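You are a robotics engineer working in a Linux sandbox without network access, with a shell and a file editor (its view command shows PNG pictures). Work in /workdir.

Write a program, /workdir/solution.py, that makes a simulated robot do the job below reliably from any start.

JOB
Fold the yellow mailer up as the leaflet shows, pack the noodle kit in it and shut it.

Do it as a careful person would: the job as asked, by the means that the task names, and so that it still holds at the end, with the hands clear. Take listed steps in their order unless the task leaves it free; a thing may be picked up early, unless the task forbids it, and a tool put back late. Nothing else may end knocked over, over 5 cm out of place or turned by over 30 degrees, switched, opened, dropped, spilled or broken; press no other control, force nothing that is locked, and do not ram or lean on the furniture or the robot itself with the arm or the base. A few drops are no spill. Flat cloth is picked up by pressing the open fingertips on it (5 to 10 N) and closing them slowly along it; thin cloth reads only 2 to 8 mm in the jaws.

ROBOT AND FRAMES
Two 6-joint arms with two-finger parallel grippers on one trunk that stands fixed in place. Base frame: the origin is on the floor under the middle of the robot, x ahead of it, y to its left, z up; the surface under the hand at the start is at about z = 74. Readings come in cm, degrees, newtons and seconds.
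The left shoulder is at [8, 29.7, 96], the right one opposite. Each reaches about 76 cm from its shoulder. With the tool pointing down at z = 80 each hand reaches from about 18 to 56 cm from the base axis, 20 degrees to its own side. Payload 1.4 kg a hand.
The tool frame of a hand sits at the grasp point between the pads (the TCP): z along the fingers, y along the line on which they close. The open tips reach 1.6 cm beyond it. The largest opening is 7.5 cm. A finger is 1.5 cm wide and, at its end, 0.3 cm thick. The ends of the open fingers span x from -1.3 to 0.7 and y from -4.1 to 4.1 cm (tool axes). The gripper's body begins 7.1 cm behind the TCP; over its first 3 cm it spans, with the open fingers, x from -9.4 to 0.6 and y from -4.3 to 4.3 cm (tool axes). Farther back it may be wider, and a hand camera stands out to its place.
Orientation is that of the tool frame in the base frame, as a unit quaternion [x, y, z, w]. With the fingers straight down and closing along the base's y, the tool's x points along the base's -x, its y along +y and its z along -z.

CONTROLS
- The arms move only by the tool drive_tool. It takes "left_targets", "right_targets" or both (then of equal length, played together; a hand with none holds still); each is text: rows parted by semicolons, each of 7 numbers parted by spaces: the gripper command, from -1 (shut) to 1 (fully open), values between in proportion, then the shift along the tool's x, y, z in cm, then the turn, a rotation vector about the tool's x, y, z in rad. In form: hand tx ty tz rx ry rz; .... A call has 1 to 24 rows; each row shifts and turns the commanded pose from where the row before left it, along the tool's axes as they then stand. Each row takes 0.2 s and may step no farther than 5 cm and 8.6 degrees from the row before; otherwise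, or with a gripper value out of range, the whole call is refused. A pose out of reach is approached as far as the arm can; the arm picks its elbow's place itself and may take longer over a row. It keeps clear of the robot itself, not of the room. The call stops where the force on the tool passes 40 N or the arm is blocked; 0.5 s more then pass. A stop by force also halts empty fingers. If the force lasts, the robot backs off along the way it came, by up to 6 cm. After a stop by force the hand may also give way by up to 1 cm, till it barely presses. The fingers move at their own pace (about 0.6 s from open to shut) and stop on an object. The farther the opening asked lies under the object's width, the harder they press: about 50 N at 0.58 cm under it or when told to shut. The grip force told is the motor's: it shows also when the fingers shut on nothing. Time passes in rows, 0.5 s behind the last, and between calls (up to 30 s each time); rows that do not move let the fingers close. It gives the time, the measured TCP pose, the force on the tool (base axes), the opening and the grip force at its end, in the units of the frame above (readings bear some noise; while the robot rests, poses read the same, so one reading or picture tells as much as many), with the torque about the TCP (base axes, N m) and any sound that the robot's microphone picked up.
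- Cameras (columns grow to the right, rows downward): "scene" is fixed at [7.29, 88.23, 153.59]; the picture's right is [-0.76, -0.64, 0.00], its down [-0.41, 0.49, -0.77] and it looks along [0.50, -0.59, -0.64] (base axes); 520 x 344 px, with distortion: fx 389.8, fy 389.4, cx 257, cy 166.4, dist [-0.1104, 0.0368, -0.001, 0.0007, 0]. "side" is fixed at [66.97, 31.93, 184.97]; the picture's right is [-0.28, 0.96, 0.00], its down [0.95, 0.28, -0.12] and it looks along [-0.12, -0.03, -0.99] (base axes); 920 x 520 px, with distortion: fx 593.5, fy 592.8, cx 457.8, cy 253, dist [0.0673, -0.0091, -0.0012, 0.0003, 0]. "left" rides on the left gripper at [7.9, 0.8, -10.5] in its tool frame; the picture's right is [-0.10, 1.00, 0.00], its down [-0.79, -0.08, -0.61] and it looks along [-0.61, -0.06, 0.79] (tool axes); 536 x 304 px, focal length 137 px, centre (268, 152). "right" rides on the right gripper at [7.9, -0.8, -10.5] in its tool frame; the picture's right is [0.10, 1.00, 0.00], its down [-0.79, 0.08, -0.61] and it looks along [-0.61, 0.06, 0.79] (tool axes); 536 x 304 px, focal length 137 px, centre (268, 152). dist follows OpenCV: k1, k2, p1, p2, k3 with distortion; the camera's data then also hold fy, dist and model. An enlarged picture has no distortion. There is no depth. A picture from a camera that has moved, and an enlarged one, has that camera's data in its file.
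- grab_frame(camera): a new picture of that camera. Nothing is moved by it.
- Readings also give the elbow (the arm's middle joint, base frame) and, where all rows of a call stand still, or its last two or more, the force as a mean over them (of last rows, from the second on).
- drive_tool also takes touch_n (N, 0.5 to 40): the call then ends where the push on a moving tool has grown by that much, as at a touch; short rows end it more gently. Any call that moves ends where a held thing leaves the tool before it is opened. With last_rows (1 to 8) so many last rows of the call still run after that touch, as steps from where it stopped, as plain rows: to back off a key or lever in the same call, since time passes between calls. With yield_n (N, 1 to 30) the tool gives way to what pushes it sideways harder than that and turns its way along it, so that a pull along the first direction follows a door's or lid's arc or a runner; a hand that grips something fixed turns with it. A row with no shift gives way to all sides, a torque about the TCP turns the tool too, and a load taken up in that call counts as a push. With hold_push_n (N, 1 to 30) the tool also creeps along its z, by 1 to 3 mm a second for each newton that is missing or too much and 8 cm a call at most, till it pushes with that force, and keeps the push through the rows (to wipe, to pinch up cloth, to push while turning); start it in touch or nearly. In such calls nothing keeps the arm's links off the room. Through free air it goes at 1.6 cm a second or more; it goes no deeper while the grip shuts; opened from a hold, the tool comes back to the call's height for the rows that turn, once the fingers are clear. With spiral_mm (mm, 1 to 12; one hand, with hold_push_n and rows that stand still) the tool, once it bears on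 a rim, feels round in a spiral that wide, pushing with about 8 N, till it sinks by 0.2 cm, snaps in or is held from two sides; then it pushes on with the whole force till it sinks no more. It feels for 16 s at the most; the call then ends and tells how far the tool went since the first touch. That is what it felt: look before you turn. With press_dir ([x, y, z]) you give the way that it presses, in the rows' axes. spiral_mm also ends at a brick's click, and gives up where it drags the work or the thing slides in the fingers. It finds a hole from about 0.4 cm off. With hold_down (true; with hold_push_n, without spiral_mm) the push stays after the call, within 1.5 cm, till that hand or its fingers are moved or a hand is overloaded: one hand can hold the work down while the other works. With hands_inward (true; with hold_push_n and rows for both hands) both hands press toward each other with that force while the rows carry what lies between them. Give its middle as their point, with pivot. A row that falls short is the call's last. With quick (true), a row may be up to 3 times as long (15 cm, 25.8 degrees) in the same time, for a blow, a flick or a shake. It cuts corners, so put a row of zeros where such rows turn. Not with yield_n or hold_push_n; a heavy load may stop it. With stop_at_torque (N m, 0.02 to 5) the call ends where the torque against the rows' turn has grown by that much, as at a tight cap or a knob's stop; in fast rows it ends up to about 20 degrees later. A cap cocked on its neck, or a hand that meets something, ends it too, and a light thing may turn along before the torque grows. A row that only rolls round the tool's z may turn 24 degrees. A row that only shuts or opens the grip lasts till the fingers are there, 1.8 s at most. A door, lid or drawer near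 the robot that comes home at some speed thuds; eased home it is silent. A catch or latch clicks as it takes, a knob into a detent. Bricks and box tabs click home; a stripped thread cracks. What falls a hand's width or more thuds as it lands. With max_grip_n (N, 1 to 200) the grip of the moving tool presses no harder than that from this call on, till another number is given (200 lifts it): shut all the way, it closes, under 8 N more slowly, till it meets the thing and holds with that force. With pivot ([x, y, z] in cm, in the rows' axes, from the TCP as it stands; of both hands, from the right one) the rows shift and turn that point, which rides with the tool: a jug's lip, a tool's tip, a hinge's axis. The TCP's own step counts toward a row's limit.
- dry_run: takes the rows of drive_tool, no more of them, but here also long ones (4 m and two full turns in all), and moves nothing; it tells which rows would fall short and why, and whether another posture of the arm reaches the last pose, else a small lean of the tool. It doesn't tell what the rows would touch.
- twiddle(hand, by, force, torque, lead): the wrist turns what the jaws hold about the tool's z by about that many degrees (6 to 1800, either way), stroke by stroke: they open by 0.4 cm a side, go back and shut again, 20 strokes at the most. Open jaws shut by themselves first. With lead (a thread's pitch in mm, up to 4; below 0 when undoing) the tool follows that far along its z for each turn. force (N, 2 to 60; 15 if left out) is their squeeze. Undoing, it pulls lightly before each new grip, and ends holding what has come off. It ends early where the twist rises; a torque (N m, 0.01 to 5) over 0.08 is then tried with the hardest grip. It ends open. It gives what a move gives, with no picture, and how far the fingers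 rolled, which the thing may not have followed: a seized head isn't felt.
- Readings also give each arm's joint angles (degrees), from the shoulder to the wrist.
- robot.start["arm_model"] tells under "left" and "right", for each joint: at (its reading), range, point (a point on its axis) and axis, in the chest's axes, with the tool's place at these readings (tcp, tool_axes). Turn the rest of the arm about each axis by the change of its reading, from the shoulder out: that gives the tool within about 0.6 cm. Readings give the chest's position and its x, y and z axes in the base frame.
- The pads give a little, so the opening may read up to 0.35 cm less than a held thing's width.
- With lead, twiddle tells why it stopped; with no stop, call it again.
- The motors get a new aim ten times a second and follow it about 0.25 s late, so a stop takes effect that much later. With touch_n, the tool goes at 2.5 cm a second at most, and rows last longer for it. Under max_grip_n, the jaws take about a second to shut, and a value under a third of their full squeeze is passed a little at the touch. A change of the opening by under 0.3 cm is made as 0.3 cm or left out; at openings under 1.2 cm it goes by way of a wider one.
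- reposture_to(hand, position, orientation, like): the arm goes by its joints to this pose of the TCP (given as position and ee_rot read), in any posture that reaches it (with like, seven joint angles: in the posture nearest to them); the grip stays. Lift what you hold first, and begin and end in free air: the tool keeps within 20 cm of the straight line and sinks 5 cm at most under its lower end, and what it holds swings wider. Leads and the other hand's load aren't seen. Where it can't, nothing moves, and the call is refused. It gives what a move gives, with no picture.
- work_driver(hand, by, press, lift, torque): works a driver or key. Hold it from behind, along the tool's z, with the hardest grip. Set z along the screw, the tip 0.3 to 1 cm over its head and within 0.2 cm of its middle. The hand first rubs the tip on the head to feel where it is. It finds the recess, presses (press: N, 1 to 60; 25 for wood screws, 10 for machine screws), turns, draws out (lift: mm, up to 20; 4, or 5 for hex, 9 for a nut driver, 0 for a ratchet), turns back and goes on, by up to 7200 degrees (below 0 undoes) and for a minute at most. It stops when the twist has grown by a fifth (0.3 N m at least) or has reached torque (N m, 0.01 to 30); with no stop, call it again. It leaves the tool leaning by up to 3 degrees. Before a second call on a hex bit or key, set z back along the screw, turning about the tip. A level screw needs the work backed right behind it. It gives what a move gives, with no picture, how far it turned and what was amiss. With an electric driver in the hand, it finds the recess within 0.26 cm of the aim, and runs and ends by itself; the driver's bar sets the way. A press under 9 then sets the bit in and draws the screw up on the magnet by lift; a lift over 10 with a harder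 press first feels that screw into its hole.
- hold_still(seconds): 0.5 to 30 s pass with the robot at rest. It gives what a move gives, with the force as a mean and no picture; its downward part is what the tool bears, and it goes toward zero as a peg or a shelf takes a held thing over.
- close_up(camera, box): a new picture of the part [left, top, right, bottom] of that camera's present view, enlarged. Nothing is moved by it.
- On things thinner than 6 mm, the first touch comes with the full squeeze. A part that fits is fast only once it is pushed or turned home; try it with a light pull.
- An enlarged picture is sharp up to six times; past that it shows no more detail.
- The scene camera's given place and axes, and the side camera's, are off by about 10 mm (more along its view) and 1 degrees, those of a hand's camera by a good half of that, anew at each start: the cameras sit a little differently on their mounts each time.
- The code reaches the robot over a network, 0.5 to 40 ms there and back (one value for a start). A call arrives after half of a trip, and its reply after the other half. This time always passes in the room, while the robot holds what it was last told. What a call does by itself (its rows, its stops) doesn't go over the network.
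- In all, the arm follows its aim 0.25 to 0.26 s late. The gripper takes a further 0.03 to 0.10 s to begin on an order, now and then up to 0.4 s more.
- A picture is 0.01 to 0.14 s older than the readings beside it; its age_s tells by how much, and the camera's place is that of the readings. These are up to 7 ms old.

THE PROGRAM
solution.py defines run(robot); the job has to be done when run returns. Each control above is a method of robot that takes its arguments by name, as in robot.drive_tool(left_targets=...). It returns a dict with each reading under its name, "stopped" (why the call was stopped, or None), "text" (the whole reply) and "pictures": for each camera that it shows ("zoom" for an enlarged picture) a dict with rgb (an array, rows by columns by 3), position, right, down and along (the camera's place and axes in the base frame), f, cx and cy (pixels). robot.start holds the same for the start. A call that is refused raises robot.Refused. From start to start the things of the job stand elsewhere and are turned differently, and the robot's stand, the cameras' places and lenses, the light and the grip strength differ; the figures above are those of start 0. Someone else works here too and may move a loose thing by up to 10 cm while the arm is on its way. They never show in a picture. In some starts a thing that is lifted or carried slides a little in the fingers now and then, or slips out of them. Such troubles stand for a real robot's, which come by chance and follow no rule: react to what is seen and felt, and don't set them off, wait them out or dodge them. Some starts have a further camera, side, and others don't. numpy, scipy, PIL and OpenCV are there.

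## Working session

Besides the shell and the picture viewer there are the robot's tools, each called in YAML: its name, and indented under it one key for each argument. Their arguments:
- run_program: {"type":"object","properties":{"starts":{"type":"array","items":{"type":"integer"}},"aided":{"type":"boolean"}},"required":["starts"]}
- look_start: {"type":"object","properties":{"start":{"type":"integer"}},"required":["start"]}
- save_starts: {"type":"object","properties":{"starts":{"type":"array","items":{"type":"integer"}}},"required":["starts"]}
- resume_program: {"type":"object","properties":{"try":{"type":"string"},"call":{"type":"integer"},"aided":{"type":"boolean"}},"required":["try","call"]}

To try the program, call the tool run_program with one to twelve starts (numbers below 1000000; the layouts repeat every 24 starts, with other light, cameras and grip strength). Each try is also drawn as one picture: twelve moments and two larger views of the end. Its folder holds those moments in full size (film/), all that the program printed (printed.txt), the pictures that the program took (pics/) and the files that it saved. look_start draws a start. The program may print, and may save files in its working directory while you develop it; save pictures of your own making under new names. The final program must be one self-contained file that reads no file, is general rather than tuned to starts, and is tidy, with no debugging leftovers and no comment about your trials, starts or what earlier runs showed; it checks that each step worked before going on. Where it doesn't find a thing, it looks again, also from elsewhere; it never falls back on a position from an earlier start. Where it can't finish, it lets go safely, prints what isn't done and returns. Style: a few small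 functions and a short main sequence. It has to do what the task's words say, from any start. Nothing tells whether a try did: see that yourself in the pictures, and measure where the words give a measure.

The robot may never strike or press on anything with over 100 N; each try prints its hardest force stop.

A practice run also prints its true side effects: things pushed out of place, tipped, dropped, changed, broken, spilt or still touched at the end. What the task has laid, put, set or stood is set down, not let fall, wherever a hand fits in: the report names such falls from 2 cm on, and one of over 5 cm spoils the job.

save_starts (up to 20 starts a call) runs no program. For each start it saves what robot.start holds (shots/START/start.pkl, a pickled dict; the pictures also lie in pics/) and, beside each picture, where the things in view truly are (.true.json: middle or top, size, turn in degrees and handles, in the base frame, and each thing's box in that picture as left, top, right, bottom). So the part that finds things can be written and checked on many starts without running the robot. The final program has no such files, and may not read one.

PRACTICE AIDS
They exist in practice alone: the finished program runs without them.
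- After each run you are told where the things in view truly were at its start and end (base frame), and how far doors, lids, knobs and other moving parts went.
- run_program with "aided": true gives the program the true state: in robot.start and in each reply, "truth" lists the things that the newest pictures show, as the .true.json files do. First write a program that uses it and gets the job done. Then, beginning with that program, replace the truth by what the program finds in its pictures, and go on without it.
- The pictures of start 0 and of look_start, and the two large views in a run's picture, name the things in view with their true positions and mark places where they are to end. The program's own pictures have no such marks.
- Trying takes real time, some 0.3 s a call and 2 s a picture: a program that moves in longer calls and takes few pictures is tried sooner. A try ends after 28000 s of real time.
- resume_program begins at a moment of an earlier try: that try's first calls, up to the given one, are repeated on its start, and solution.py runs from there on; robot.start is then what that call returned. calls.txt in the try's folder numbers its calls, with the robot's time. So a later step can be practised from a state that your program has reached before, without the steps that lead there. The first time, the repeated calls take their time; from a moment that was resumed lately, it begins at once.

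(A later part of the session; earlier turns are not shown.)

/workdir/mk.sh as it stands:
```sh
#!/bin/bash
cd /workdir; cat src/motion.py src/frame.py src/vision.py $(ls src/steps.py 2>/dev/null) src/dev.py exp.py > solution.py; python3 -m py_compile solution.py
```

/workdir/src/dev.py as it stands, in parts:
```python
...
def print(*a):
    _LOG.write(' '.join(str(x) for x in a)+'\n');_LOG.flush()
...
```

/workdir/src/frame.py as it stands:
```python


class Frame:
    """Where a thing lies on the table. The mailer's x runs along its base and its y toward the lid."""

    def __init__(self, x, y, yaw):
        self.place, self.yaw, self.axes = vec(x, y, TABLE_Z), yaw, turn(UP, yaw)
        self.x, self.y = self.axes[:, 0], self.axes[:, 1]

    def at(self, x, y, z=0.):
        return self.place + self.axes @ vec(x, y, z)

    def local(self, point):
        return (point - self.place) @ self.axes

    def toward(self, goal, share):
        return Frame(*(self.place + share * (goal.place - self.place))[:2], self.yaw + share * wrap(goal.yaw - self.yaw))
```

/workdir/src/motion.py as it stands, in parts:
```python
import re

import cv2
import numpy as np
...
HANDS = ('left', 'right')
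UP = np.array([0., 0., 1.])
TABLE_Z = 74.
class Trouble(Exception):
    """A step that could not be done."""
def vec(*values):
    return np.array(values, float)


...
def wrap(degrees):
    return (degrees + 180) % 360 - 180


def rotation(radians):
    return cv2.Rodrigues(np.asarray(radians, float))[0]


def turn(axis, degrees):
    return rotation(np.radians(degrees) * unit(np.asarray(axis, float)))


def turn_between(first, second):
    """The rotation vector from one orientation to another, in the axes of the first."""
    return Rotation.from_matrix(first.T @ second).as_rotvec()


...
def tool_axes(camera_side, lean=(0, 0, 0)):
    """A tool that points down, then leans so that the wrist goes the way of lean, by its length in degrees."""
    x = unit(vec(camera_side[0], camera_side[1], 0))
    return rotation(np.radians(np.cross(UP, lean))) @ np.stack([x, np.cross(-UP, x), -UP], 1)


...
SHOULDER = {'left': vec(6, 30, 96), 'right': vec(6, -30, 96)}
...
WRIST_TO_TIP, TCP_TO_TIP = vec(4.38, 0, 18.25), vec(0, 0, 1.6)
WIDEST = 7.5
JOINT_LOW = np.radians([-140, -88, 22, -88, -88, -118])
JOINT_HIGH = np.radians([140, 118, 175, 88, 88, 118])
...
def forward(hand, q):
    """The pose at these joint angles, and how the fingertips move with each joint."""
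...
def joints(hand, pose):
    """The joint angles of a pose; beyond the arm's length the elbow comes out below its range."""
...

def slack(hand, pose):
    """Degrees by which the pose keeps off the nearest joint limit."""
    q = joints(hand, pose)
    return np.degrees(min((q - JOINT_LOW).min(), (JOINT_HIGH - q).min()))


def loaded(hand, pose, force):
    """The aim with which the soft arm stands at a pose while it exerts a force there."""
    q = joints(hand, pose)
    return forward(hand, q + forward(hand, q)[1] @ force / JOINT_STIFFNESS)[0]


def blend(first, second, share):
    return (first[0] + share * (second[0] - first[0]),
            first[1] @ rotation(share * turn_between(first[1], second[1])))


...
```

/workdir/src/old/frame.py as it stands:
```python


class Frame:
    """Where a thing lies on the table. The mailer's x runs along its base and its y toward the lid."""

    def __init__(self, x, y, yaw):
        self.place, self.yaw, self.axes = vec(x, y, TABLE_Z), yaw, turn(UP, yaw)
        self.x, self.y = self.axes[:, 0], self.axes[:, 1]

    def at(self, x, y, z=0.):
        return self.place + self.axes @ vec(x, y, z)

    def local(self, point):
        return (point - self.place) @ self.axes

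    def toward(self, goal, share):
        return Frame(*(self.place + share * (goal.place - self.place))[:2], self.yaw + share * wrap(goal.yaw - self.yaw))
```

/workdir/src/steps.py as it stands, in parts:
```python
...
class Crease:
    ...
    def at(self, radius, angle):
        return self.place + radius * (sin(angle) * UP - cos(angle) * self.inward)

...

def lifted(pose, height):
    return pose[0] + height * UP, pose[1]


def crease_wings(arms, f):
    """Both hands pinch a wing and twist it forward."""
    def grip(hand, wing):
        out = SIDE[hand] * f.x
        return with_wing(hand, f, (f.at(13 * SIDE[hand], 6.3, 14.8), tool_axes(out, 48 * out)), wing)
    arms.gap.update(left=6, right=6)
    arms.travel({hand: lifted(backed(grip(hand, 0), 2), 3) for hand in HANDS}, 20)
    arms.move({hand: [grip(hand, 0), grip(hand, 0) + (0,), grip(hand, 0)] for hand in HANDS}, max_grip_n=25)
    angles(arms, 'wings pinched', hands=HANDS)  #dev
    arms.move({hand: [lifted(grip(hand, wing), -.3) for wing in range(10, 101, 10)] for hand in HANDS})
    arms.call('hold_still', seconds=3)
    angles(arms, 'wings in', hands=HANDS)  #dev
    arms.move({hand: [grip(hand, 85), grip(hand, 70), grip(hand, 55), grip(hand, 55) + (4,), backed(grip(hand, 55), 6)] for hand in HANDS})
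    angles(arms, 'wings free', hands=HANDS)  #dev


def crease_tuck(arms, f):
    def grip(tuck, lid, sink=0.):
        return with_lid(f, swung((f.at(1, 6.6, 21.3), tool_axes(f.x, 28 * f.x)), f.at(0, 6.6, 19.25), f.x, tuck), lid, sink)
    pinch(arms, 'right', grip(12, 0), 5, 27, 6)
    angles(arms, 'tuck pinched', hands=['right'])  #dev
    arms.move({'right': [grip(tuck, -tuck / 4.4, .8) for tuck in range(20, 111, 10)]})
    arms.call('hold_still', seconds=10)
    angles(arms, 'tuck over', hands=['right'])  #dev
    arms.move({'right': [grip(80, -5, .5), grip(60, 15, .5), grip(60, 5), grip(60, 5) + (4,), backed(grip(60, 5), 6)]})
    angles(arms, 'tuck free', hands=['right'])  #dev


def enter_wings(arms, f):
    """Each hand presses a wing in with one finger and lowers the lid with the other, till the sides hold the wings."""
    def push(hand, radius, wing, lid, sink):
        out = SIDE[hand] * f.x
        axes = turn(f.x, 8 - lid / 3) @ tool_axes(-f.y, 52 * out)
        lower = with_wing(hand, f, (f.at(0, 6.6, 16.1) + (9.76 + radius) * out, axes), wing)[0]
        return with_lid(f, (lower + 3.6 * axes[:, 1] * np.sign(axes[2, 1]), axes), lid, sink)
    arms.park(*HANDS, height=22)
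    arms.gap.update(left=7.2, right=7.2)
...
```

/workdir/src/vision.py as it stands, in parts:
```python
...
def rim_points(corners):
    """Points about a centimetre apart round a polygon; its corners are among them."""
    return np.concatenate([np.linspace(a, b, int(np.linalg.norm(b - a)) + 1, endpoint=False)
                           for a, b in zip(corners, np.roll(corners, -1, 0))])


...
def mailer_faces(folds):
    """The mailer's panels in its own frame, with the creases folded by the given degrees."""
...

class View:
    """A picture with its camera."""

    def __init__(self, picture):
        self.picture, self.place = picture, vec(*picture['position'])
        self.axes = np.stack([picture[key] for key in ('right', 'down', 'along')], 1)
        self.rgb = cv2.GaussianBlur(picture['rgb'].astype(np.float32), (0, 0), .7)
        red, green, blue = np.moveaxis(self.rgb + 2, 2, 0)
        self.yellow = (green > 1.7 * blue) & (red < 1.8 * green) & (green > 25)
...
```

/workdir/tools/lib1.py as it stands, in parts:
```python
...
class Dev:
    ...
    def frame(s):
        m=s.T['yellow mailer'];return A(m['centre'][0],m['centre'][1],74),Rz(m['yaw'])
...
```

View /workdir/v/a.png

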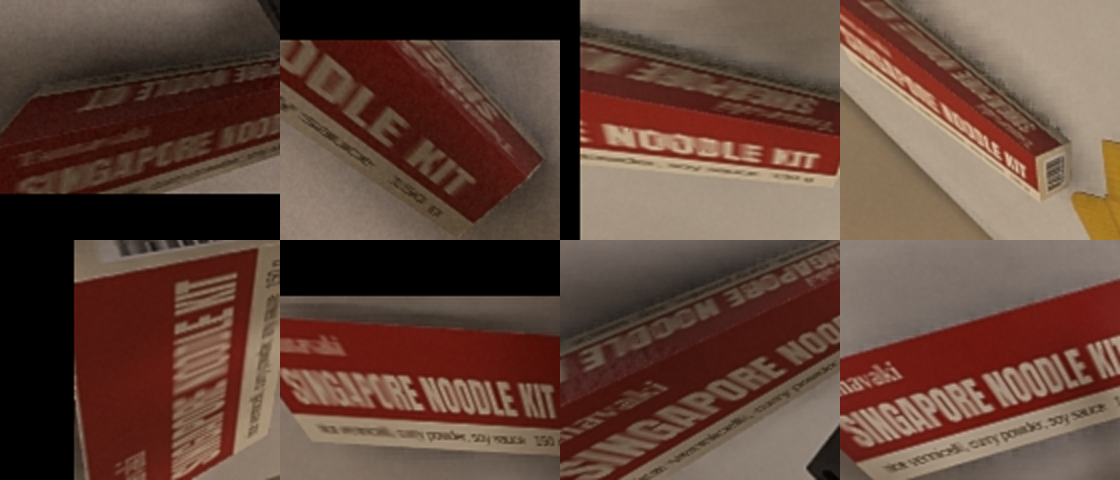

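```bash
cd /workdir && python3 - <<'E'
s=open('src/motion.py').read()
head=s[:s.index('def blend(')]
head=head.replace('''def loaded(hand, pose, force):''','''def nearest_reach(hand, pose):
    """The pose itself or, where a joint would pass its limit, one that turns the tool as little as keeps the fingertips there."""
    if slack(hand, pose) > 0:
        return pose

    def misses(q):
        tip, axes = forward(hand, q)[0]
        return np.r_[tip - pose[0], 2 * turn_between(axes, pose[1])]

    start = np.clip(joints(hand, pose), JOINT_LOW + .01, JOINT_HIGH - .01)
    return forward(hand, least_squares(misses, start, bounds=(JOINT_LOW, JOINT_HIGH)).x)[0]


def corrected(hand, pose, errors):
    """Where a pose that the motors tell truly lies. The errors are six of the joints and a shift of the fingertips;
    with their opposite this gives the pose to ask of the motors."""
    tip, axes = forward(hand, joints(hand, pose) + errors[:6])[0]
    return tip + errors[6:9] - errors[:6] @ REST_RATES[hand], axes


def for_motors(hand, pose, errors):
    """The pose to ask of the motors."""
    tip = pose[0] - errors[6:9] + errors[:6] @ REST_RATES[hand]
    q = joints(hand, (tip, pose[1]))
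    reached, axes = forward(hand, q - errors[:6])[0]
    return nearest_reach(hand, (reached + tip - forward(hand, q)[0][0], axes))


def loaded(hand, pose, force):''').replace('''and a shift of the fingertips;
    with their opposite this gives the pose to ask of the motors."""''','''and a shift of the fingertips."""''')
head=head.replace('''def slack(hand, pose):''','''REST_RATES = {hand: forward(hand, joints(hand, (SHOULDER[hand] + (24, 0, -6), tool_axes((-1, 0)))))[1] for hand in HANDS}


def slack(hand, pose):''')
tail='''def lifted(pose, height):
    return pose[0] + height * UP, pose[1]


def backed(pose, depth):
    return pose[0] - depth * pose[1][:, 2], pose[1]


def swung(pose, point, axis, degrees):
    spin = turn(axis, degrees)
    return point + spin @ (pose[0] - point), spin @ pose[1]


def blend(first, second, share):
    return (first[0] + share * (second[0] - first[0]),
            first[1] @ rotation(share * turn_between(first[1], second[1])))


def row_text(first, second):
    grip = np.clip(2 * second[2] / WIDEST - 1, -1, 1)
    shift = first[1].T @ (second[0] - second[1] @ TCP_TO_TIP - first[0]) + TCP_TO_TIP
    return ' '.join('%.5f' % v for v in (grip, *shift, *turn_between(first[1], second[1])))


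def in_rows(starts, paths, step):
    """Cuts the hands' paths into rows of (fingertips, orientation, opening), leg by leg together."""
    rows = {hand: [starts[hand]] for hand in paths}
    for leg in range(max(map(len, paths.values()))):
        ends = {hand: (rows[hand][-1], (*path[min(leg, len(path) - 1)], rows[hand][-1][2])) for hand, path in paths.items()}
        count = int(np.ceil(max(max(np.linalg.norm(b[0] - a[0]) / step, 1, abs(b[2] - a[2]) / step,
                                    np.linalg.norm(turn_between(a[1], b[1])) / .12) for a, b in ends.values())))
        for hand, (a, b) in ends.items():
            rows[hand] += [(*blend(a, b, share), a[2] + share * (b[2] - a[2])) for share in np.arange(1, count + 1) / count]
    return rows


class Arms:
    """Both arms, driven to true poses once their errors are known."""

    def __init__(self, robot):
        self.robot, self.reply, self.clicks = robot, robot.start, 0
        self.errors = {name: np.zeros(15) for name in (*HANDS, 'scene')}
        self.command = {hand: self.reading(hand) for hand in HANDS}
        self.gap = {hand: WIDEST if self.width(hand) > 4 else 0. for hand in HANDS}

    def call(self, control, **arguments):
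        reply = getattr(self.robot, control)(**arguments)
        self.clicks += sum(line.count('click') for line in reply['text'].splitlines() if 'heard' in line)
        if 'left_position' in reply:
            self.reply = reply
        return reply

    def reading(self, hand):
        axes = Rotation.from_quat(self.reply[hand + '_ee_rot']).as_matrix()
        return self.reply[hand + '_position'] + axes @ TCP_TO_TIP, axes

    def pose(self, hand):
        return corrected(hand, self.reading(hand), self.errors[hand])

    def aim(self, hand):
        return corrected(hand, self.command[hand], self.errors[hand])

    def lag(self, hand):
        """How far the fingertips are kept from their aim."""
        return self.aim(hand)[0] - self.pose(hand)[0]

    def force(self, hand):
        return vec(*self.reply[hand + '_ft_force'])

    def width(self, hand):
        return self.reply[hand + '_gripper_width']

    def wait(self, seconds):
        self.call('hold_still', seconds=seconds)

    def move(self, hand, poses, step=3., **options):
        self.move_both({hand: poses}, step, **options)

    def move_both(self, paths, step=3., **options):
        """Drives each hand through its poses; a third entry of a pose is the jaws' opening."""
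        self.drive({hand: [(*for_motors(hand, pose, self.errors[hand]), *pose[2:]) for pose in path]
                    for hand, path in paths.items()}, step, options)

    def drive(self, paths, step, options):
        rows = in_rows({hand: (*self.command[hand], self.gap[hand]) for hand in paths}, paths, step)
        total = min(map(len, rows.values())) - 1
        for first in range(0, total, 24):
            last = min(total, first + 24)
            targets = {hand + '_targets': ';'.join(row_text(*rows[hand][k:k + 2]) for k in range(first, last)) for hand in paths}
            reply = self.call('drive_tool', **targets, **options)
            self.command.update({hand: rows[hand][last][:2] for hand in paths})
            self.gap.update({hand: rows[hand][last][2] for hand in paths})
            if reply['stopped']:
                wanted, self.command = self.command, {hand: self.reading(hand) for hand in HANDS}
                if 'left the tool' not in reply['stopped']:
                    raise Trouble('a hand met something: ' + reply['stopped'])
                row = first + int(re.search(r'row (\\d+)', reply['stopped']).group(1))
                return self.drive({hand: rows[hand][row:] if hand in paths else [wanted[hand]] for hand in HANDS}, step, options)
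            if 'out of reach' in reply['text']:
                for hand in paths:
                    self.command_afresh(hand)

    def command_afresh(self, hand):
        """Makes the command known again after a call that ended elsewhere than it was told."""
        self.command[hand] = self.reading(hand)
        with suppress(self.robot.Refused):
            self.call('reposture_to', hand=hand, position=list(self.reply[hand + '_position']),
                      orientation=list(self.reply[hand + '_ee_rot']))

    def route(self, hand, pose, height):
        """Poses that lead up to a height, across by the joints, and down to a pose."""
        ends = [nearest_reach(hand, (vec(*tip[:2], max(tip[2], TABLE_Z + height)), axes)) for tip, axes in (self.aim(hand), pose[:2])]
        first, last = (joints(hand, end) for end in ends)
        across = [forward(hand, first + share * (last - first))[0] for share in np.linspace(0, 1, 7)]
        return [(vec(*tip[:2], max(tip[2], TABLE_Z + height)), axes) for tip, axes in across] + [pose]

    def travel(self, poses, height=10.):
        self.move_both({hand: self.route(hand, pose, height) for hand, pose in poses.items()}, step=4.)

    def feel_down(self, poses):
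        """Lowers hands from about a centimetre above a surface until they touch it. Gives the poses of touch."""
        self.move_both({hand: [pose] for hand, pose in poses.items()}, step=1.5)
        free = {hand: self.force(hand) for hand in poses}
        touch = {}
        for depth in np.arange(.3, 3.1, .3):
            self.move_both({hand: [lifted(pose, -depth)] for hand, pose in poses.items() if hand not in touch})
            for hand in set(poses) - set(touch):
                if (self.force(hand) - free[hand])[2] > 3.5:
                    touch[hand] = (vec(*poses[hand][0][:2], self.pose(hand)[0][2]), poses[hand][1])
            if len(touch) == len(poses):
                return touch
        raise Trouble('there was nothing to touch under the hand')
'''
open('src/motion.py','w').write((head+tail).replace('import re\n','import re\nfrom contextlib import contextmanager, suppress\n'))
f=open('src/frame.py').read()
f=f.replace('''    def toward(''','''    def carry(self, faces):
        return [face @ self.axes.T + self.place for face in faces]

    def toward(''')
open('src/frame.py','w').write(f)

v=open('src/vision.py').read()
v=v[:v.index('class View:')]
v+='''KIT_LENGTH, KIT_WIDTH, KIT_HEIGHT, KIT_STRIPE = 17., 5.6, 3.8, .25


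def kit_faces():
    """The red of the kit's top and long sides, each running anticlockwise as seen from outside."""
    x, y, z = KIT_LENGTH / 2, KIT_WIDTH / 2, KIT_HEIGHT
    near, low = KIT_STRIPE * KIT_WIDTH - y, KIT_STRIPE * KIT_HEIGHT
    return [rim_points(np.array(corners)) for corners in (
        [(-x, near, z), (x, near, z), (x, y, z), (-x, y, z)],
        [(-x, -y, low), (x, -y, low), (x, -y, z), (-x, -y, z)], [(x, y, low), (-x, y, low), (-x, y, z), (x, y, z)])]


class View:
    """A picture with its camera."""

    def __init__(self, name, picture, reading, errors):
        self.name, self.picture, self.reading = name, picture, reading
        self.correct(errors)
        self.rgb = cv2.GaussianBlur(picture['rgb'].astype(np.float32), (0, 0), .7)
        red, green, blue = np.moveaxis(self.rgb + 2, 2, 0)
        self.yellow = (green > 1.7 * blue) & (red < 1.8 * green) & (green > 25)
        printed = (red > 1.8 * green) & (green < 1.7 * blue) & (red > 35)
        self.red = np.zeros(printed.shape, np.uint8)
        for patch in cv2.findContours(printed.astype(np.uint8), cv2.RETR_EXTERNAL, cv2.CHAIN_APPROX_SIMPLE)[0]:
            cv2.fillPoly(self.red, [patch], 1)
        self.red = self.red > 0
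        self.plain = (blue > .3 * np.percentile(blue, 85)) | self.yellow | self.red

    def correct(self, errors):
        """Puts the camera where it truly is; the last six errors are those of its mount."""
        place, axes = vec(*self.picture['position']), np.stack([self.picture[key] for key in ('right', 'down', 'along')], 1)
        if self.name in HANDS:
            tip, tool = corrected(self.name, self.reading, errors)
            spin = tool @ self.reading[1].T
            place, axes = tip + spin @ (place - self.reading[0]), spin @ axes
        self.place, self.axes = place + axes @ errors[9:12], axes @ rotation(errors[12:])

    def pixels(self, points):
        picture = self.picture
        local = (points - self.place) @ self.axes
        x, y = np.moveaxis(np.clip(local[..., :2] / np.maximum(local[..., 2:], .5), -9, 9), -1, 0)
        k1, k2, p1, p2, _ = picture.get('dist', np.zeros(5))
        square = np.minimum(x * x + y * y, 2)
        scale = 1 + k1 * square + k2 * square ** 2
        x, y = x * scale + 2 * p1 * x * y + p2 * (square + 2 * x * x), y * scale + 2 * p2 * x * y + p1 * (square + 2 * y * y)
        return np.stack([picture['cx'] - .5 + picture['f'] * x, picture['cy'] - .5 + picture.get('fy', picture['f']) * y], -1)

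    def sample(self, image, pixels):
        """An image's values at pixels given as a table; 0 outside the picture."""
        return cv2.remap(image.astype(np.float32), pixels.astype(np.float32), None, cv2.INTER_LINEAR)

    def drawn(self, faces, colour):
        """The pixels that the faces cover; the kit's show from outside only."""
        mask = np.zeros(self.yellow.shape, np.uint8)
        for face in faces:
            corners = np.round(16 * self.pixels(face)).astype(np.int32)
            if colour == 'yellow' or cv2.contourArea(corners, oriented=True) < 0:
                cv2.fillPoly(mask, [corners], 1, shift=4)
        return mask

    def proof(self, colour):
        """1 where the colour is, -1 where another is, 0 where it is too dark to tell."""
        return 2. * getattr(self, colour) - self.plain

    def outline(self, faces, colour, reach):
        """Looks for the colour's edge across the faces' silhouette. Gives the numbers of the points that have one,
        their normals and where it lies, and how many points should have one."""
        rims = [self.pixels(face) for face in faces]
        points = np.concatenate(rims)
        along = np.concatenate([np.roll(rim, -1, 0) - np.roll(rim, 1, 0) for rim in rims])
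        normals = along[:, ::-1] * (1, -1) / (np.linalg.norm(along, axis=1, keepdims=True) + 1e-9)
        across = lambda offsets: points[:, None] + normals[:, None] * offsets[:, None]
        covered = self.sample(self.drawn(faces, colour), across(vec(-3.5, -2, 2, 3.5))).reshape(-1, 2, 2).mean(2)
        normals *= np.sign(covered[:, :1] - covered[:, 1:])
        silhouette = np.abs(covered[:, 0] - covered[:, 1]) > .9
        offsets = np.arange(-reach - 2, reach + 2.1, .5)
        tint = self.rgb @ {'yellow': vec(0, 1, -1), 'red': vec(1, -1.3, 0)}[colour]
        proof, tint = (self.sample(image, across(offsets)) for image in (self.proof(colour), tint))
        drop = np.clip(tint[:, 3:-5] - tint[:, 5:-3], 0, None) * (proof[:, :-8] > .4) * (proof[:, 8:] < -.4)
        offsets = offsets[4:-4]
        peak = offsets[np.argmax(drop / (1 + (offsets / reach) ** 2), 1)]
        weight = drop ** 2 * (np.abs(offsets - peak[:, None]) < 1.6)
        found = np.flatnonzero(silhouette & (weight.sum(1) > 0))
        shift = weight[found] @ offsets / weight[found].sum(1)
        in_sight = self.sample(self.plain, across(np.arange(-3., 4))).min(1) > .5
        return found, normals[found], points[found] + shift[:, None] * normals[found], (silhouette & in_sight).sum()


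def fit(views, colour, arrange, guess, spread, reaches=(14, 9, 5, 3, 3)):
    """Finds the values with which the silhouettes of the faces that arrange gives lie on the colour's edges.
    Gives the values and the share of the silhouettes that agrees."""
    guess = values = vec(*guess)
    for reach in reaches:
        faces = arrange(values)
        edges = [view.outline(faces, colour, reach) for view in views]

        def misses(trial):
            points = np.concatenate(arrange(trial))
            return np.concatenate([((view.pixels(points[found]) - spots) * normals).sum(1)
                                   for view, (found, normals, spots, _) in zip(views, edges)])

        def costs(trial):
            miss, scale = misses(trial), reach / 4
            return np.r_[np.sign(miss) * scale * np.sqrt(np.log1p((miss / scale) ** 2)), (trial - guess) / spread]

        values = least_squares(costs, values, x_scale=spread, max_nfev=6).x
    return values, (np.abs(misses(values)) < 1.8).sum() / max(30, sum(edge[3] for edge in edges))


def search(views, colour, faces, xs, ys, yaws):
    """The best of a grid of frames for the faces, by how much of them falls on their colour."""
    points = np.concatenate([face.mean(0) + share * (face[start::9] - face.mean(0)) for face in faces
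                             for start, share in ((0, .9), (4, .5))])
    places = np.array([(x, y, TABLE_Z) for x in xs for y in ys])
    proofs = [view.proof(colour) for view in views]
    scores = [sum(view.sample(proof, view.pixels(places[:, None] + points @ turn(UP, yaw).T)).mean(1)
                  for view, proof in zip(views, proofs)) for yaw in yaws]
    yaw, place = np.unravel_index(np.argmax(scores), np.shape(scores))
    return Frame(*places[place, :2], yaws[yaw])


ARM_SPREAD = np.r_[np.radians([1, 1, 1, 4, 2, 2]), .3, .3, .3, .8, .5, .9, np.radians([.5, .5, .5])]
SCENE_SPREAD = np.r_[1, 1, 2, np.radians([1, 1, 1])]


def fit_errors(views, frame):
    """Finds the errors of both arms and their cameras and of the scene camera from views of the flat blank.
    Gives them, the blank's frame and the share of its silhouettes that agrees."""
    flat = mailer_faces({})

    def errors(values):
        return {'left': values[3:18], 'right': values[18:33], 'scene': np.r_[np.zeros(9), values[33:]]}

    def arrange(values):
        for view in views:
            view.correct(errors(values)[view.name])
        return Frame(*values[:3]).carry(flat)

    spread = np.r_[9, 9, 20, ARM_SPREAD, ARM_SPREAD, SCENE_SPREAD] / 6
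    values, share = fit(views, 'yellow', arrange, np.r_[frame.place[:2], frame.yaw, np.zeros(36)], spread, (25, 18, 12, 8, 5, 4))
    return errors(values), Frame(*values[:3]), share
'''
open('src/vision.py','w').write(v)
E
cat > tools/vt.py <<'E'
import pickle,json,glob,time,sys
exec(''.join(open('/workdir/src/%s.py'%n).read() for n in ('motion','frame','vision')))
from PIL import Image
np.set_printoptions(precision=2,suppress=True,linewidth=200)
def load(i):
    s=pickle.load(open(f'/workdir/shots/{i}/start.pkl','rb'));T={}
    for f in glob.glob(f'/workdir/shots/{i}/pics/*.true.json'):
        for t in json.load(open(f))['things']: T[t['name']]=t
    return s,T
def loadpic(png):
    p=json.load(open(png[:-4]+'.json'));p={k:(np.array(v) if isinstance(v,list) else v) for k,v in p.items()};p['rgb']=np.array(Image.open(png).convert('RGB'));return p
def overlay(view,faces,colour='yellow',s=2):
    im=cv2.resize(view.picture['rgb'],None,fx=s,fy=s,interpolation=cv2.INTER_CUBIC)
    for f in faces: cv2.polylines(im,[np.round(16*((view.pixels(f)+.5)*s-.5)).astype('i4')],True,(0,0,255),1,cv2.LINE_AA,4)
    fo,n,sp,_=view.outline(faces,colour,3)
    for p in sp: cv2.circle(im,tuple(int(v) for v in np.round(16*((p+.5)*s-.5))),20,(0,255,0),-1,cv2.LINE_AA,4)
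    return im
E
cat > t.py <<'E'
exec(open('/workdir/tools/vt.py').read())
OUT={}
for r in (9,10,16,17):
    data,m=pickle.load(open(f'runs/090_start{r}/data.pkl','rb'));s,T=load(r);Z=np.zeros(15)
    V=[View(d[0],d[3],d[1],Z) for d in data if d[2] is not None];S=View('scene',s['pictures']['scene'],None,Z)
    f=Frame(m['centre'][0]+2,m['centre'][1]-2,m['yaw']+6);res=[]
    for sub in (V,V[0:8]+V[24:32],V[8:16]+V[32:40],V[16:24]+V[40:48]):
        t=time.time();e,F,share=fit_errors(sub+[S],f);res.append(e)
        dev=[[np.linalg.norm(corrected(h,v.reading,e[h])[0]-corrected(h,v.reading,res[0][h])[0]) for v in V if v.name==h] for h in HANDS]
        print(r,len(sub),'%.1fs'%(time.time()-t),'share %.2f'%share,F.place[:2]-m['centre'][:2],round(F.yaw-m['yaw'],1),'tipdev mean',np.mean(dev,1),'max',np.max(dev,1))
        if len(res)==1:
            OUT[r]=e,F
            for h in HANDS: print('   ',h,np.degrees(e[h][:6]),e[h][6:12],np.degrees(e[h][12:]))
pickle.dump(OUT,open('v/err.pkl','wb'))
E
python3 t.py
```

```text
9 48 12.7s share 0.96 [-0.1   0.04] 0.6 tipdev mean [0. 0.] max [0. 0.]
    left [ 0.53 -0.12  0.57  0.86  2.79  2.67] [ 0.11  0.06 -0.14  0.1   0.42  0.5 ] [-0.62  0.09  0.28]
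    right [ 0.14  0.44 -0.06  5.39  0.46 -0.75] [-0.07 -0.07 -0.11 -0.32 -0.11 -2.07] [-0.45 -0.24 -0.22]
9 16 4.3s share 0.97 [-0.12  0.02] 0.6 tipdev mean [0.16 0.17] max [0.25 0.5 ]
9 16 4.4s share 0.97 [-0.01  0.02] 0.6 tipdev mean [0.09 0.09] max [0.17 0.14]
9 16 4.4s share 0.99 [-0.01  0.1 ] 0.7 tipdev mean [0.23 0.17] max [0.32 0.31]
10 48 12.9s share 0.94 [-0.02 -0.11] 0.1 tipdev mean [0. 0.] max [0. 0.]
    left [-0.41  0.23  0.46  3.48 -1.43  1.7 ] [-0.01  0.16 -0.16 -0.71  0.36  0.46] [-0.36 -0.04  0.23]
    right [0.31 0.03 0.79 3.21 1.03 2.71] [ 0.04 -0.18 -0.2  -0.01 -0.17  0.44] [-0.4  -0.09  0.1 ]
10 16 4.5s share 0.96 [-0.01 -0.09] 0.3 tipdev mean [0.05 0.15] max [0.08 0.17]
10 16 4.4s share 0.96 [-0.02 -0.13] 0.2 tipdev mean [0.15 0.11] max [0.19 0.22]
10 16 4.3s share 0.94 [ 0.09 -0.11] 0.2 tipdev mean [0.17 0.18] max [0.22 0.26]
16 48 12.3s share 0.95 [-0.1  -0.17] 0.4 tipdev mean [0. 0.] max [0. 0.]
    left [-0.27  0.05 -0.57 -3.07 -0.58 -0.86] [-0.05  0.1  -0.08 -0.11 -0.25 -0.11] [-0.43  0.17  0.09]
    right [-0.6   0.15  0.4   0.21 -2.41 -1.61] [ 0.07 -0.11 -0.28 -0.47 -0.26 -1.26] [-0.27  0.2   0.05]
16 16 4.4s share 0.96 [-0.08 -0.12] 0.4 tipdev mean [0.08 0.14] max [0.1  0.26]
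16 16 4.5s share 0.95 [-0.09 -0.19] 0.4 tipdev mean [0.09 0.17] max [0.15 0.24]
16 16 4.5s share 0.98 [0.03 0.  ] 0.3 tipdev mean [0.19 0.32] max [0.36 0.42]
17 48 12.7s share 0.89 [-0.16  0.11] -0.1 tipdev mean [0. 0.] max [0. 0.]
    left [-0.25  0.12  0.71  3.01  1.1   0.09] [-0.02  0.16 -0.05 -0.02  0.33  0.98] [ 0.06 -0.34 -0.21]
    right [ 0.09  0.46  0.2  -2.87  1.41  0.46] [ 0.03 -0.17 -0.17 -0.15  0.21  0.35] [-0.19 -0.31 -0.23]
17 16 4.4s share 0.90 [-0.28  0.13] 0.1 tipdev mean [0.09 0.08] max [0.13 0.13]
17 16 4.3s share 0.92 [-0.15  0.12] 0.1 tipdev mean [0.06 0.13] max [0.09 0.18]
17 16 4.4s share 0.87 [-0.04  0.03] -0.2 tipdev mean [0.1  0.06] max [0.14 0.1 ]
```

```bash
cd /workdir && cat > t.py <<'E'
exec(open('/workdir/tools/vt.py').read())
OUT=pickle.load(open('v/err.pkl','rb'));ims=[];K=kit_faces()
for r in (9,10,16,17):
    data,m=pickle.load(open(f'runs/090_start{r}/data.pkl','rb'));s,T=load(r);e,F=OUT[r];k=T['noodle kit']
    V=[View(d[0],d[3],d[1],e[d[0]]) for d in data if d[2] is not None];S=View('scene',s['pictures']['scene'],None,e['scene'])
    V=sorted(V,key=lambda v:-v.red.sum())
    print(r,k['centre'],k['yaw'],k['size'])
    for sub in ([S],[S,V[0]],[S,V[1]],[S,V[4]],[V[0]],[V[1]],V[:6]):
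        t=time.time();g=search(sub,'red',K,np.arange(20,85,1.5),np.arange(-50,50,1.5),range(0,360,12))
        R=[fit(sub,'red',lambda v:Frame(*v).carry(K),(*g.place[:2],g.yaw+h),(2,2,10),(9,5,3,3)) for h in (0,180)]
        v,sh=max(R,key=lambda r:r[1])
        print('  ',len(sub),sub[0].name,'%.1fs'%(time.time()-t),g.place[:2]-k['centre'][:2],round(wrap(g.yaw-k['yaw'])),'->',v[:2]-k['centre'][:2],round(wrap(v[2]-k['yaw']),1),np.round([r[1] for r in R],2))
    for w in (S,V[1],V[2]):
        fs=Frame(*v).carry(K);im=overlay(w,fs,'red',3);c=(w.pixels(Frame(*v).at(0,0,2))*3).astype(int)
        ims.append(np.pad(im,((300,300),(300,300),(0,0)))[c[1]+300-110:c[1]+300+110,c[0]+300-160:c[0]+300+160])
Image.fromarray(np.hstack([np.vstack(ims[i:i+3]) for i in (0,3,6,9)])).save('v/a.png')
E
python3 t.py
```

```text
9 [43.6, -23.1, 75.9] 57.0 [17.0, 5.6, 3.8]
   1 scene 0.2s [-2.6  3.1] -177 -> [-3.28  2.07] 178.5 [0.77 0.43]
   2 scene 0.4s [-1.1  3.1] -21 -> [-2.58  1.19] -21.1 [0.63 0.46]
   2 scene 0.4s [-2.6  3.1] -177 -> [-2.45  3.17] 179.7 [0.69 0.49]
   2 scene 0.4s [-5.6 -2.9] -45 -> [-5.1  -0.59] -38.0 [0.2  0.08]
   1 right 0.2s [-1.1  0.1] 27 -> [-0.38  0.28] -141.6 [0.03 0.2 ]
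   1 right 0.2s [-2.6 -2.9] 27 -> [-3.33 -3.72] -164.6 [0.17 0.37]
   6 right 1.1s [-2.6 -7.4] 15 -> [-3.51 -7.15] 6.7 [0.29 0.16]
10 [67.0, -23.2, 75.9] 130.0 [17.0, 5.6, 3.8]
   1 scene 0.1s [-18.5 -26.8] -58 -> [-18.5 -26.8] -58.0 [0. 0.]
   2 scene 0.2s [-18.5 -26.8] -58 -> [-18.5 -26.8] -58.0 [0. 0.]
   2 scene 0.2s [-18.5 -26.8] -58 -> [-18.5 -26.8] -58.0 [0. 0.]
   2 scene 0.2s [-18.5 -26.8] -58 -> [-18.5 -26.8] -58.0 [0. 0.]
   1 right 0.1s [ 1.  -2.8] -118 -> [ 1.   -2.79] -122.5 [0.13 0.03]
   1 right 0.1s [ 1.  -7.3] 14 -> [ 0.68 -7.17] 179.9 [0.4  0.58]
   6 right 0.8s [-0.5 -4.3] 170 -> [ 0.96 -3.8 ] 179.6 [0.38 0.1 ]
16 [43.7, -33.7, 75.9] 136.0 [17.0, 5.6, 3.8]
   1 scene 0.1s [-13.2 -10.3] -52 -> [-13.2 -10.3] -52.0 [0. 0.]
   2 scene 0.3s [-1.2 -8.8] -100 -> [-0.47 -9.96] -92.6 [0.45 0.4 ]
   2 scene 0.3s [-8.7  0.2] 32 -> [-9.18  0.29] -144.1 [0.13 0.14]
   2 scene 0.3s [ 3.3 -2.8] -4 -> [ 2.41 -2.76] 1.0 [0.53 0.46]
   1 right 0.1s [-1.2 -4.3] -172 -> [-0.89 -3.49] -168.7 [0.06 0.03]
   1 right 0.1s [-2.7 -1.3] 164 -> [-2.4  -1.78] 168.0 [0.24 0.19]
   6 right 0.8s [-1.2 -4.3] 164 -> [-0.92 -1.32] -13.1 [0.16 0.24]
17 [39.2, -22.9, 76.0] 86.0 [17.0, 5.6, 3.8]
   1 scene 0.1s [ 1.8 -0.1] 178 -> [ 1.01 -0.5 ] -2.2 [0.5  0.77]
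   2 scene 0.3s [ 0.3 -0.1] -2 -> [ 0.29 -0.11] 3.9 [0.8 0.2]
   2 scene 0.3s [ 0.3 -0.1] -2 -> [-0.33 -0.02] 0.4 [0.88 0.21]
   2 scene 0.3s [ 1.8 -1.6] -170 -> [ 0.15 -1.62] 3.2 [0.17 1.06]
   1 right 0.1s [-2.7 -3.1] 178 -> [-2.11 -2.76] 178.7 [0.47 0.03]
   1 right 0.2s [-4.2 -6.1] 142 -> [-4.98 -8.56] -30.6 [0.06 0.13]
   6 right 0.9s [ 0.3 -0.1] -2 -> [-0.34 -0.04] 0.1 [0.72 0.18]Traceback (most recent call last):
  File "/workdir/t.py", line 16, in <module>
    Image.fromarray(np.hstack([np.vstack(ims[i:i+3]) for i in (0,3,6,9)])).save('v/a.png')
                               ~~~~~~~~~^^^^^^^^^^^^
    return _nx.concatenate(arrs, 0, dtype=dtype, casting=casting)
           ~~~~~~~~~~~~~~~^^^^^^^^^^^^^^^^^^^^^^^^^^^^^^^^^^^^^^^
ValueError: all the input array dimensions except for the concatenation axis must match exactly, but along dimension 1, the array at index 0 has size 320 and the array at index 2 has size 0
```

View /workdir/v/a.png

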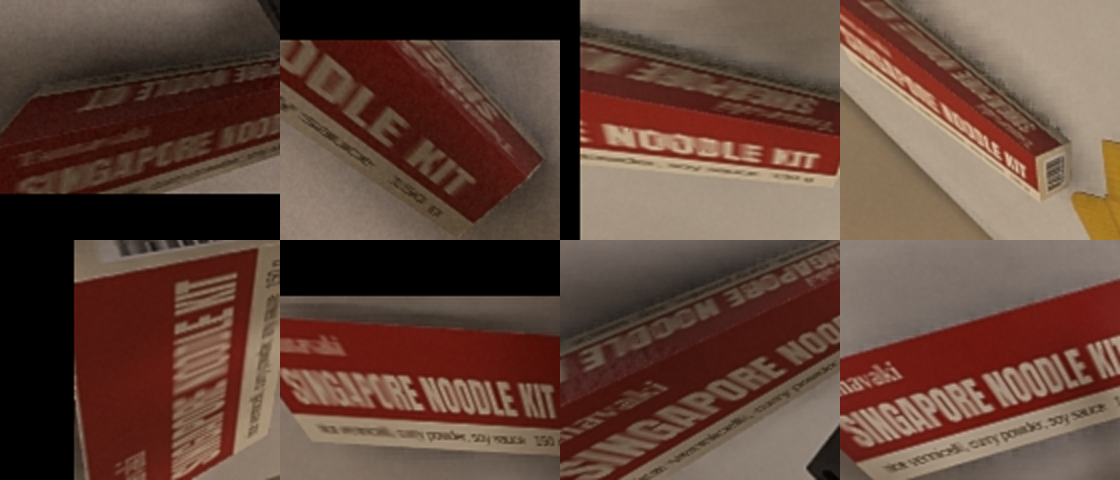

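```bash
cd /workdir && cat > t.py <<'E'
exec(open('/workdir/tools/vt.py').read())
OUT=pickle.load(open('v/err.pkl','rb'));ims=[];K=kit_faces()
for r in (9,10,16,17):
    data,m=pickle.load(open(f'runs/090_start{r}/data.pkl','rb'));s,T=load(r);e,F=OUT[r];k=T['noodle kit']
    V=[View(d[0],d[3],d[1],e[d[0]]) for d in data if d[2] is not None];S=View('scene',s['pictures']['scene'],None,e['scene'])
    V=sorted(V,key=lambda v:-v.red.sum());fs=Frame(*k['centre'][:2],k['yaw']).carry(K)
    for w in (S,V[1],V[4]):
        im=overlay(w,fs,'red',1);im[w.red]=im[w.red]//2+np.uint8([0,100,100]);ims.append(cv2.resize(im,(400,240)))
Image.fromarray(np.vstack([np.hstack(ims[i:i+3]) for i in (0,3,6,9)])).save('v/a.png')
E
python3 t.py
```

```text
(no output)
```

View /workdir/v/a.png

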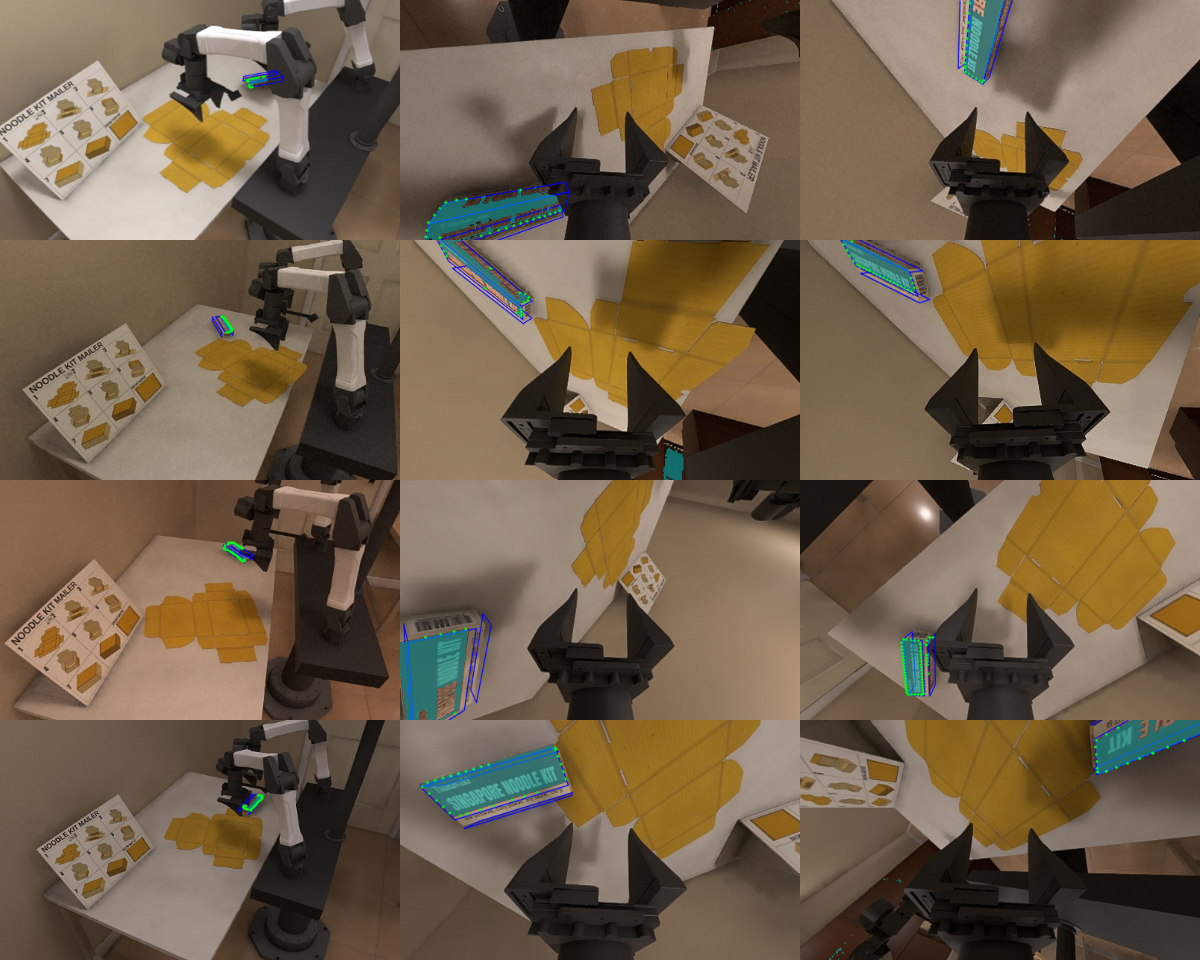

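```bash
cd /workdir && python3 - <<'E'
v=open('src/vision.py').read()
v=v.replace('''    proofs = [view.proof(colour) for view in views]
''','''    proofs = [np.maximum(view.proof(colour), -.4) for view in views]
''')
v=v.replace('''cv2.findContours(printed.astype(np.uint8), cv2.RETR_EXTERNAL''','''cv2.findContours(printed, cv2.RETR_EXTERNAL''')
v=v.replace('''        printed = (red > 1.8 * green) & (green < 1.7 * blue) & (red > 35)
''','''        printed = ((red > 1.7 * green) & (green < 1.7 * blue) & (red > 35)).astype(np.uint8)
        printed = cv2.morphologyEx(printed, cv2.MORPH_CLOSE, np.ones((3, 3)))
''')
v=v.replace("face[start::9] - face.mean(0)) for face in faces\n                             for start, share in ((0, .9), (4, .5))","face[start::2 * len(faces) // 4 + 1] - face.mean(0)) for face in faces\n                             for start, share in ((0, .9), (4, .5))")
open('src/vision.py','w').write(v)
E
cat > t.py <<'E'
exec(open('/workdir/tools/vt.py').read())
OUT=pickle.load(open('v/err.pkl','rb'));ims=[];K=kit_faces()
for r in (9,10,16,17):
    data,m=pickle.load(open(f'runs/090_start{r}/data.pkl','rb'));s,T=load(r);e,F=OUT[r];k=T['noodle kit']
    V=[View(d[0],d[3],d[1],e[d[0]]) for d in data if d[2] is not None];S=View('scene',s['pictures']['scene'],None,e['scene'])
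    V=sorted(V,key=lambda v:-v.red.sum())
    print(r,k['centre'],k['yaw'],k['size'])
    for sub in ([S],[S,V[0]],[S,V[1]],[S,V[4]],[V[0]],[V[1]],V[:6]):
        t=time.time();g=search(sub,'red',K[:1],np.arange(20,85,1.5),np.arange(-50,50,1.5),range(0,180,12))
        R=[fit(sub,'red',lambda v:Frame(*v).carry(K),(*g.at(0,1.4*(h>0))[:2],g.yaw+h),(2,2,10),(14,9,5,3,3)) for h in (0,180)]
        v,sh=max(R,key=lambda r:r[1])
        print('  ',len(sub),sub[0].name,'%.1fs'%(time.time()-t),g.place[:2]-k['centre'][:2],round(wrap(g.yaw-k['yaw'])),'->',v[:2]-k['centre'][:2],round(wrap(v[2]-k['yaw']),1),np.round([r[1] for r in R],2))
E
python3 t.py
```

```text
9 [43.6, -23.1, 75.9] 57.0 [17.0, 5.6, 3.8]
   1 scene 0.3s [0.4 4.6] 3 -> [-3.23  2.11] 178.5 [0.47 0.66]
   2 scene 0.5s [-1.1  1.6] -9 -> [-1.33  0.68] -9.0 [0.47 0.43]
   2 scene 0.5s [1.9 3.1] 3 -> [-0.18  0.11] -0.2 [0.75 0.48]
   2 scene 0.5s [1.9 3.1] 3 -> [2.18 2.87] 0.6 [0.31 0.19]
   1 right 0.2s [-1.1  0.1] -9 -> [-0.26  0.07] 1.0 [0.77 0.45]
   1 right 0.2s [1.9 3.1] 3 -> [1.82 3.15] -0.2 [0.4  0.35]
   6 right 1.4s [1.9 3.1] 3 -> [1.85 3.09] 1.2 [0.22 0.2 ]
10 [67.0, -23.2, 75.9] 130.0 [17.0, 5.6, 3.8]
   1 scene 0.2s [-2.   3.2] 2 -> [-0.23  0.41] 0.3 [0.72 0.61]
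   2 scene 0.4s [-2.  -1.3] -10 -> [ 0.21 -0.13] 0.8 [0.62 0.39]
   2 scene 0.4s [-2.  -1.3] -10 -> [ 0.17 -0.07] 1.2 [0.57 0.32]
   2 scene 0.4s [-0.5  0.2] 2 -> [-1.27 -1.32] -179.7 [0.53 0.69]
   1 right 0.2s [-3.5  1.7] -10 -> [-2.96  2.14] -0.7 [0.34 0.24]
   1 right 0.2s [-47.   72.2] -34 -> [-50.74  74.69] 153.5 [0.13 0.26]
   6 right 1.1s [-0.5  0.2] 2 -> [ 0.01 -0.27] -0.2 [0.59 0.49]
16 [43.7, -33.7, 75.9] 136.0 [17.0, 5.6, 3.8]
   1 scene 0.2s [1.8 1.7] -28 -> [1.74 1.65] -27.1 [0.68 0.55]
   2 scene 0.4s [0.3 0.2] 8 -> [-0.13 -0.31] 0.6 [0.91 0.71]
   2 scene 0.4s [-1.2  0.2] 8 -> [-0.47 -0.13] 0.9 [0.76 0.7 ]
   2 scene 0.4s [1.8 1.7] -28 -> [1.74 1.65] -27.1 [0.68 0.55]
   1 right 0.2s [ 0.3 -1.3] -4 -> [-0.12 -0.32] 0.6 [0.89 0.84]
   1 right 0.2s [-1.2  0.2] 8 -> [-1.56 -1.29] -179.8 [0.69 0.98]
   6 right 1.1s [-2.7  1.7] -4 -> [-1.23 -1.52] -179.6 [0.73 0.77]
17 [39.2, -22.9, 76.0] 86.0 [17.0, 5.6, 3.8]
   1 scene 0.2s [0.3 2.9] -2 -> [-3.71 -0.24] -179.4 [0.8  0.97]
   2 scene 0.4s [-1.2 -0.1] -2 -> [-0.44 -0.27] -1.5 [0.7 0.6]
   2 scene 0.4s [ 0.3 -0.1] -2 -> [-1.78  0.1 ] -179.9 [0.85 0.92]
   2 scene 0.4s [ 0.3 -0.1] 10 -> [-0.26 -0.05] -0.5 [0.77 0.74]
   1 right 0.2s [-1.2 -1.6] -2 -> [-0.44 -0.26] -1.5 [0.88 0.54]
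   1 right 0.2s [ 0.3 -0.1] -2 -> [-0.33 -0.01] 0.4 [0.91 0.91]
   6 right 1.1s [ 0.3 -0.1] -2 -> [-0.34 -0.04] 0.1 [0.72 0.64]
```

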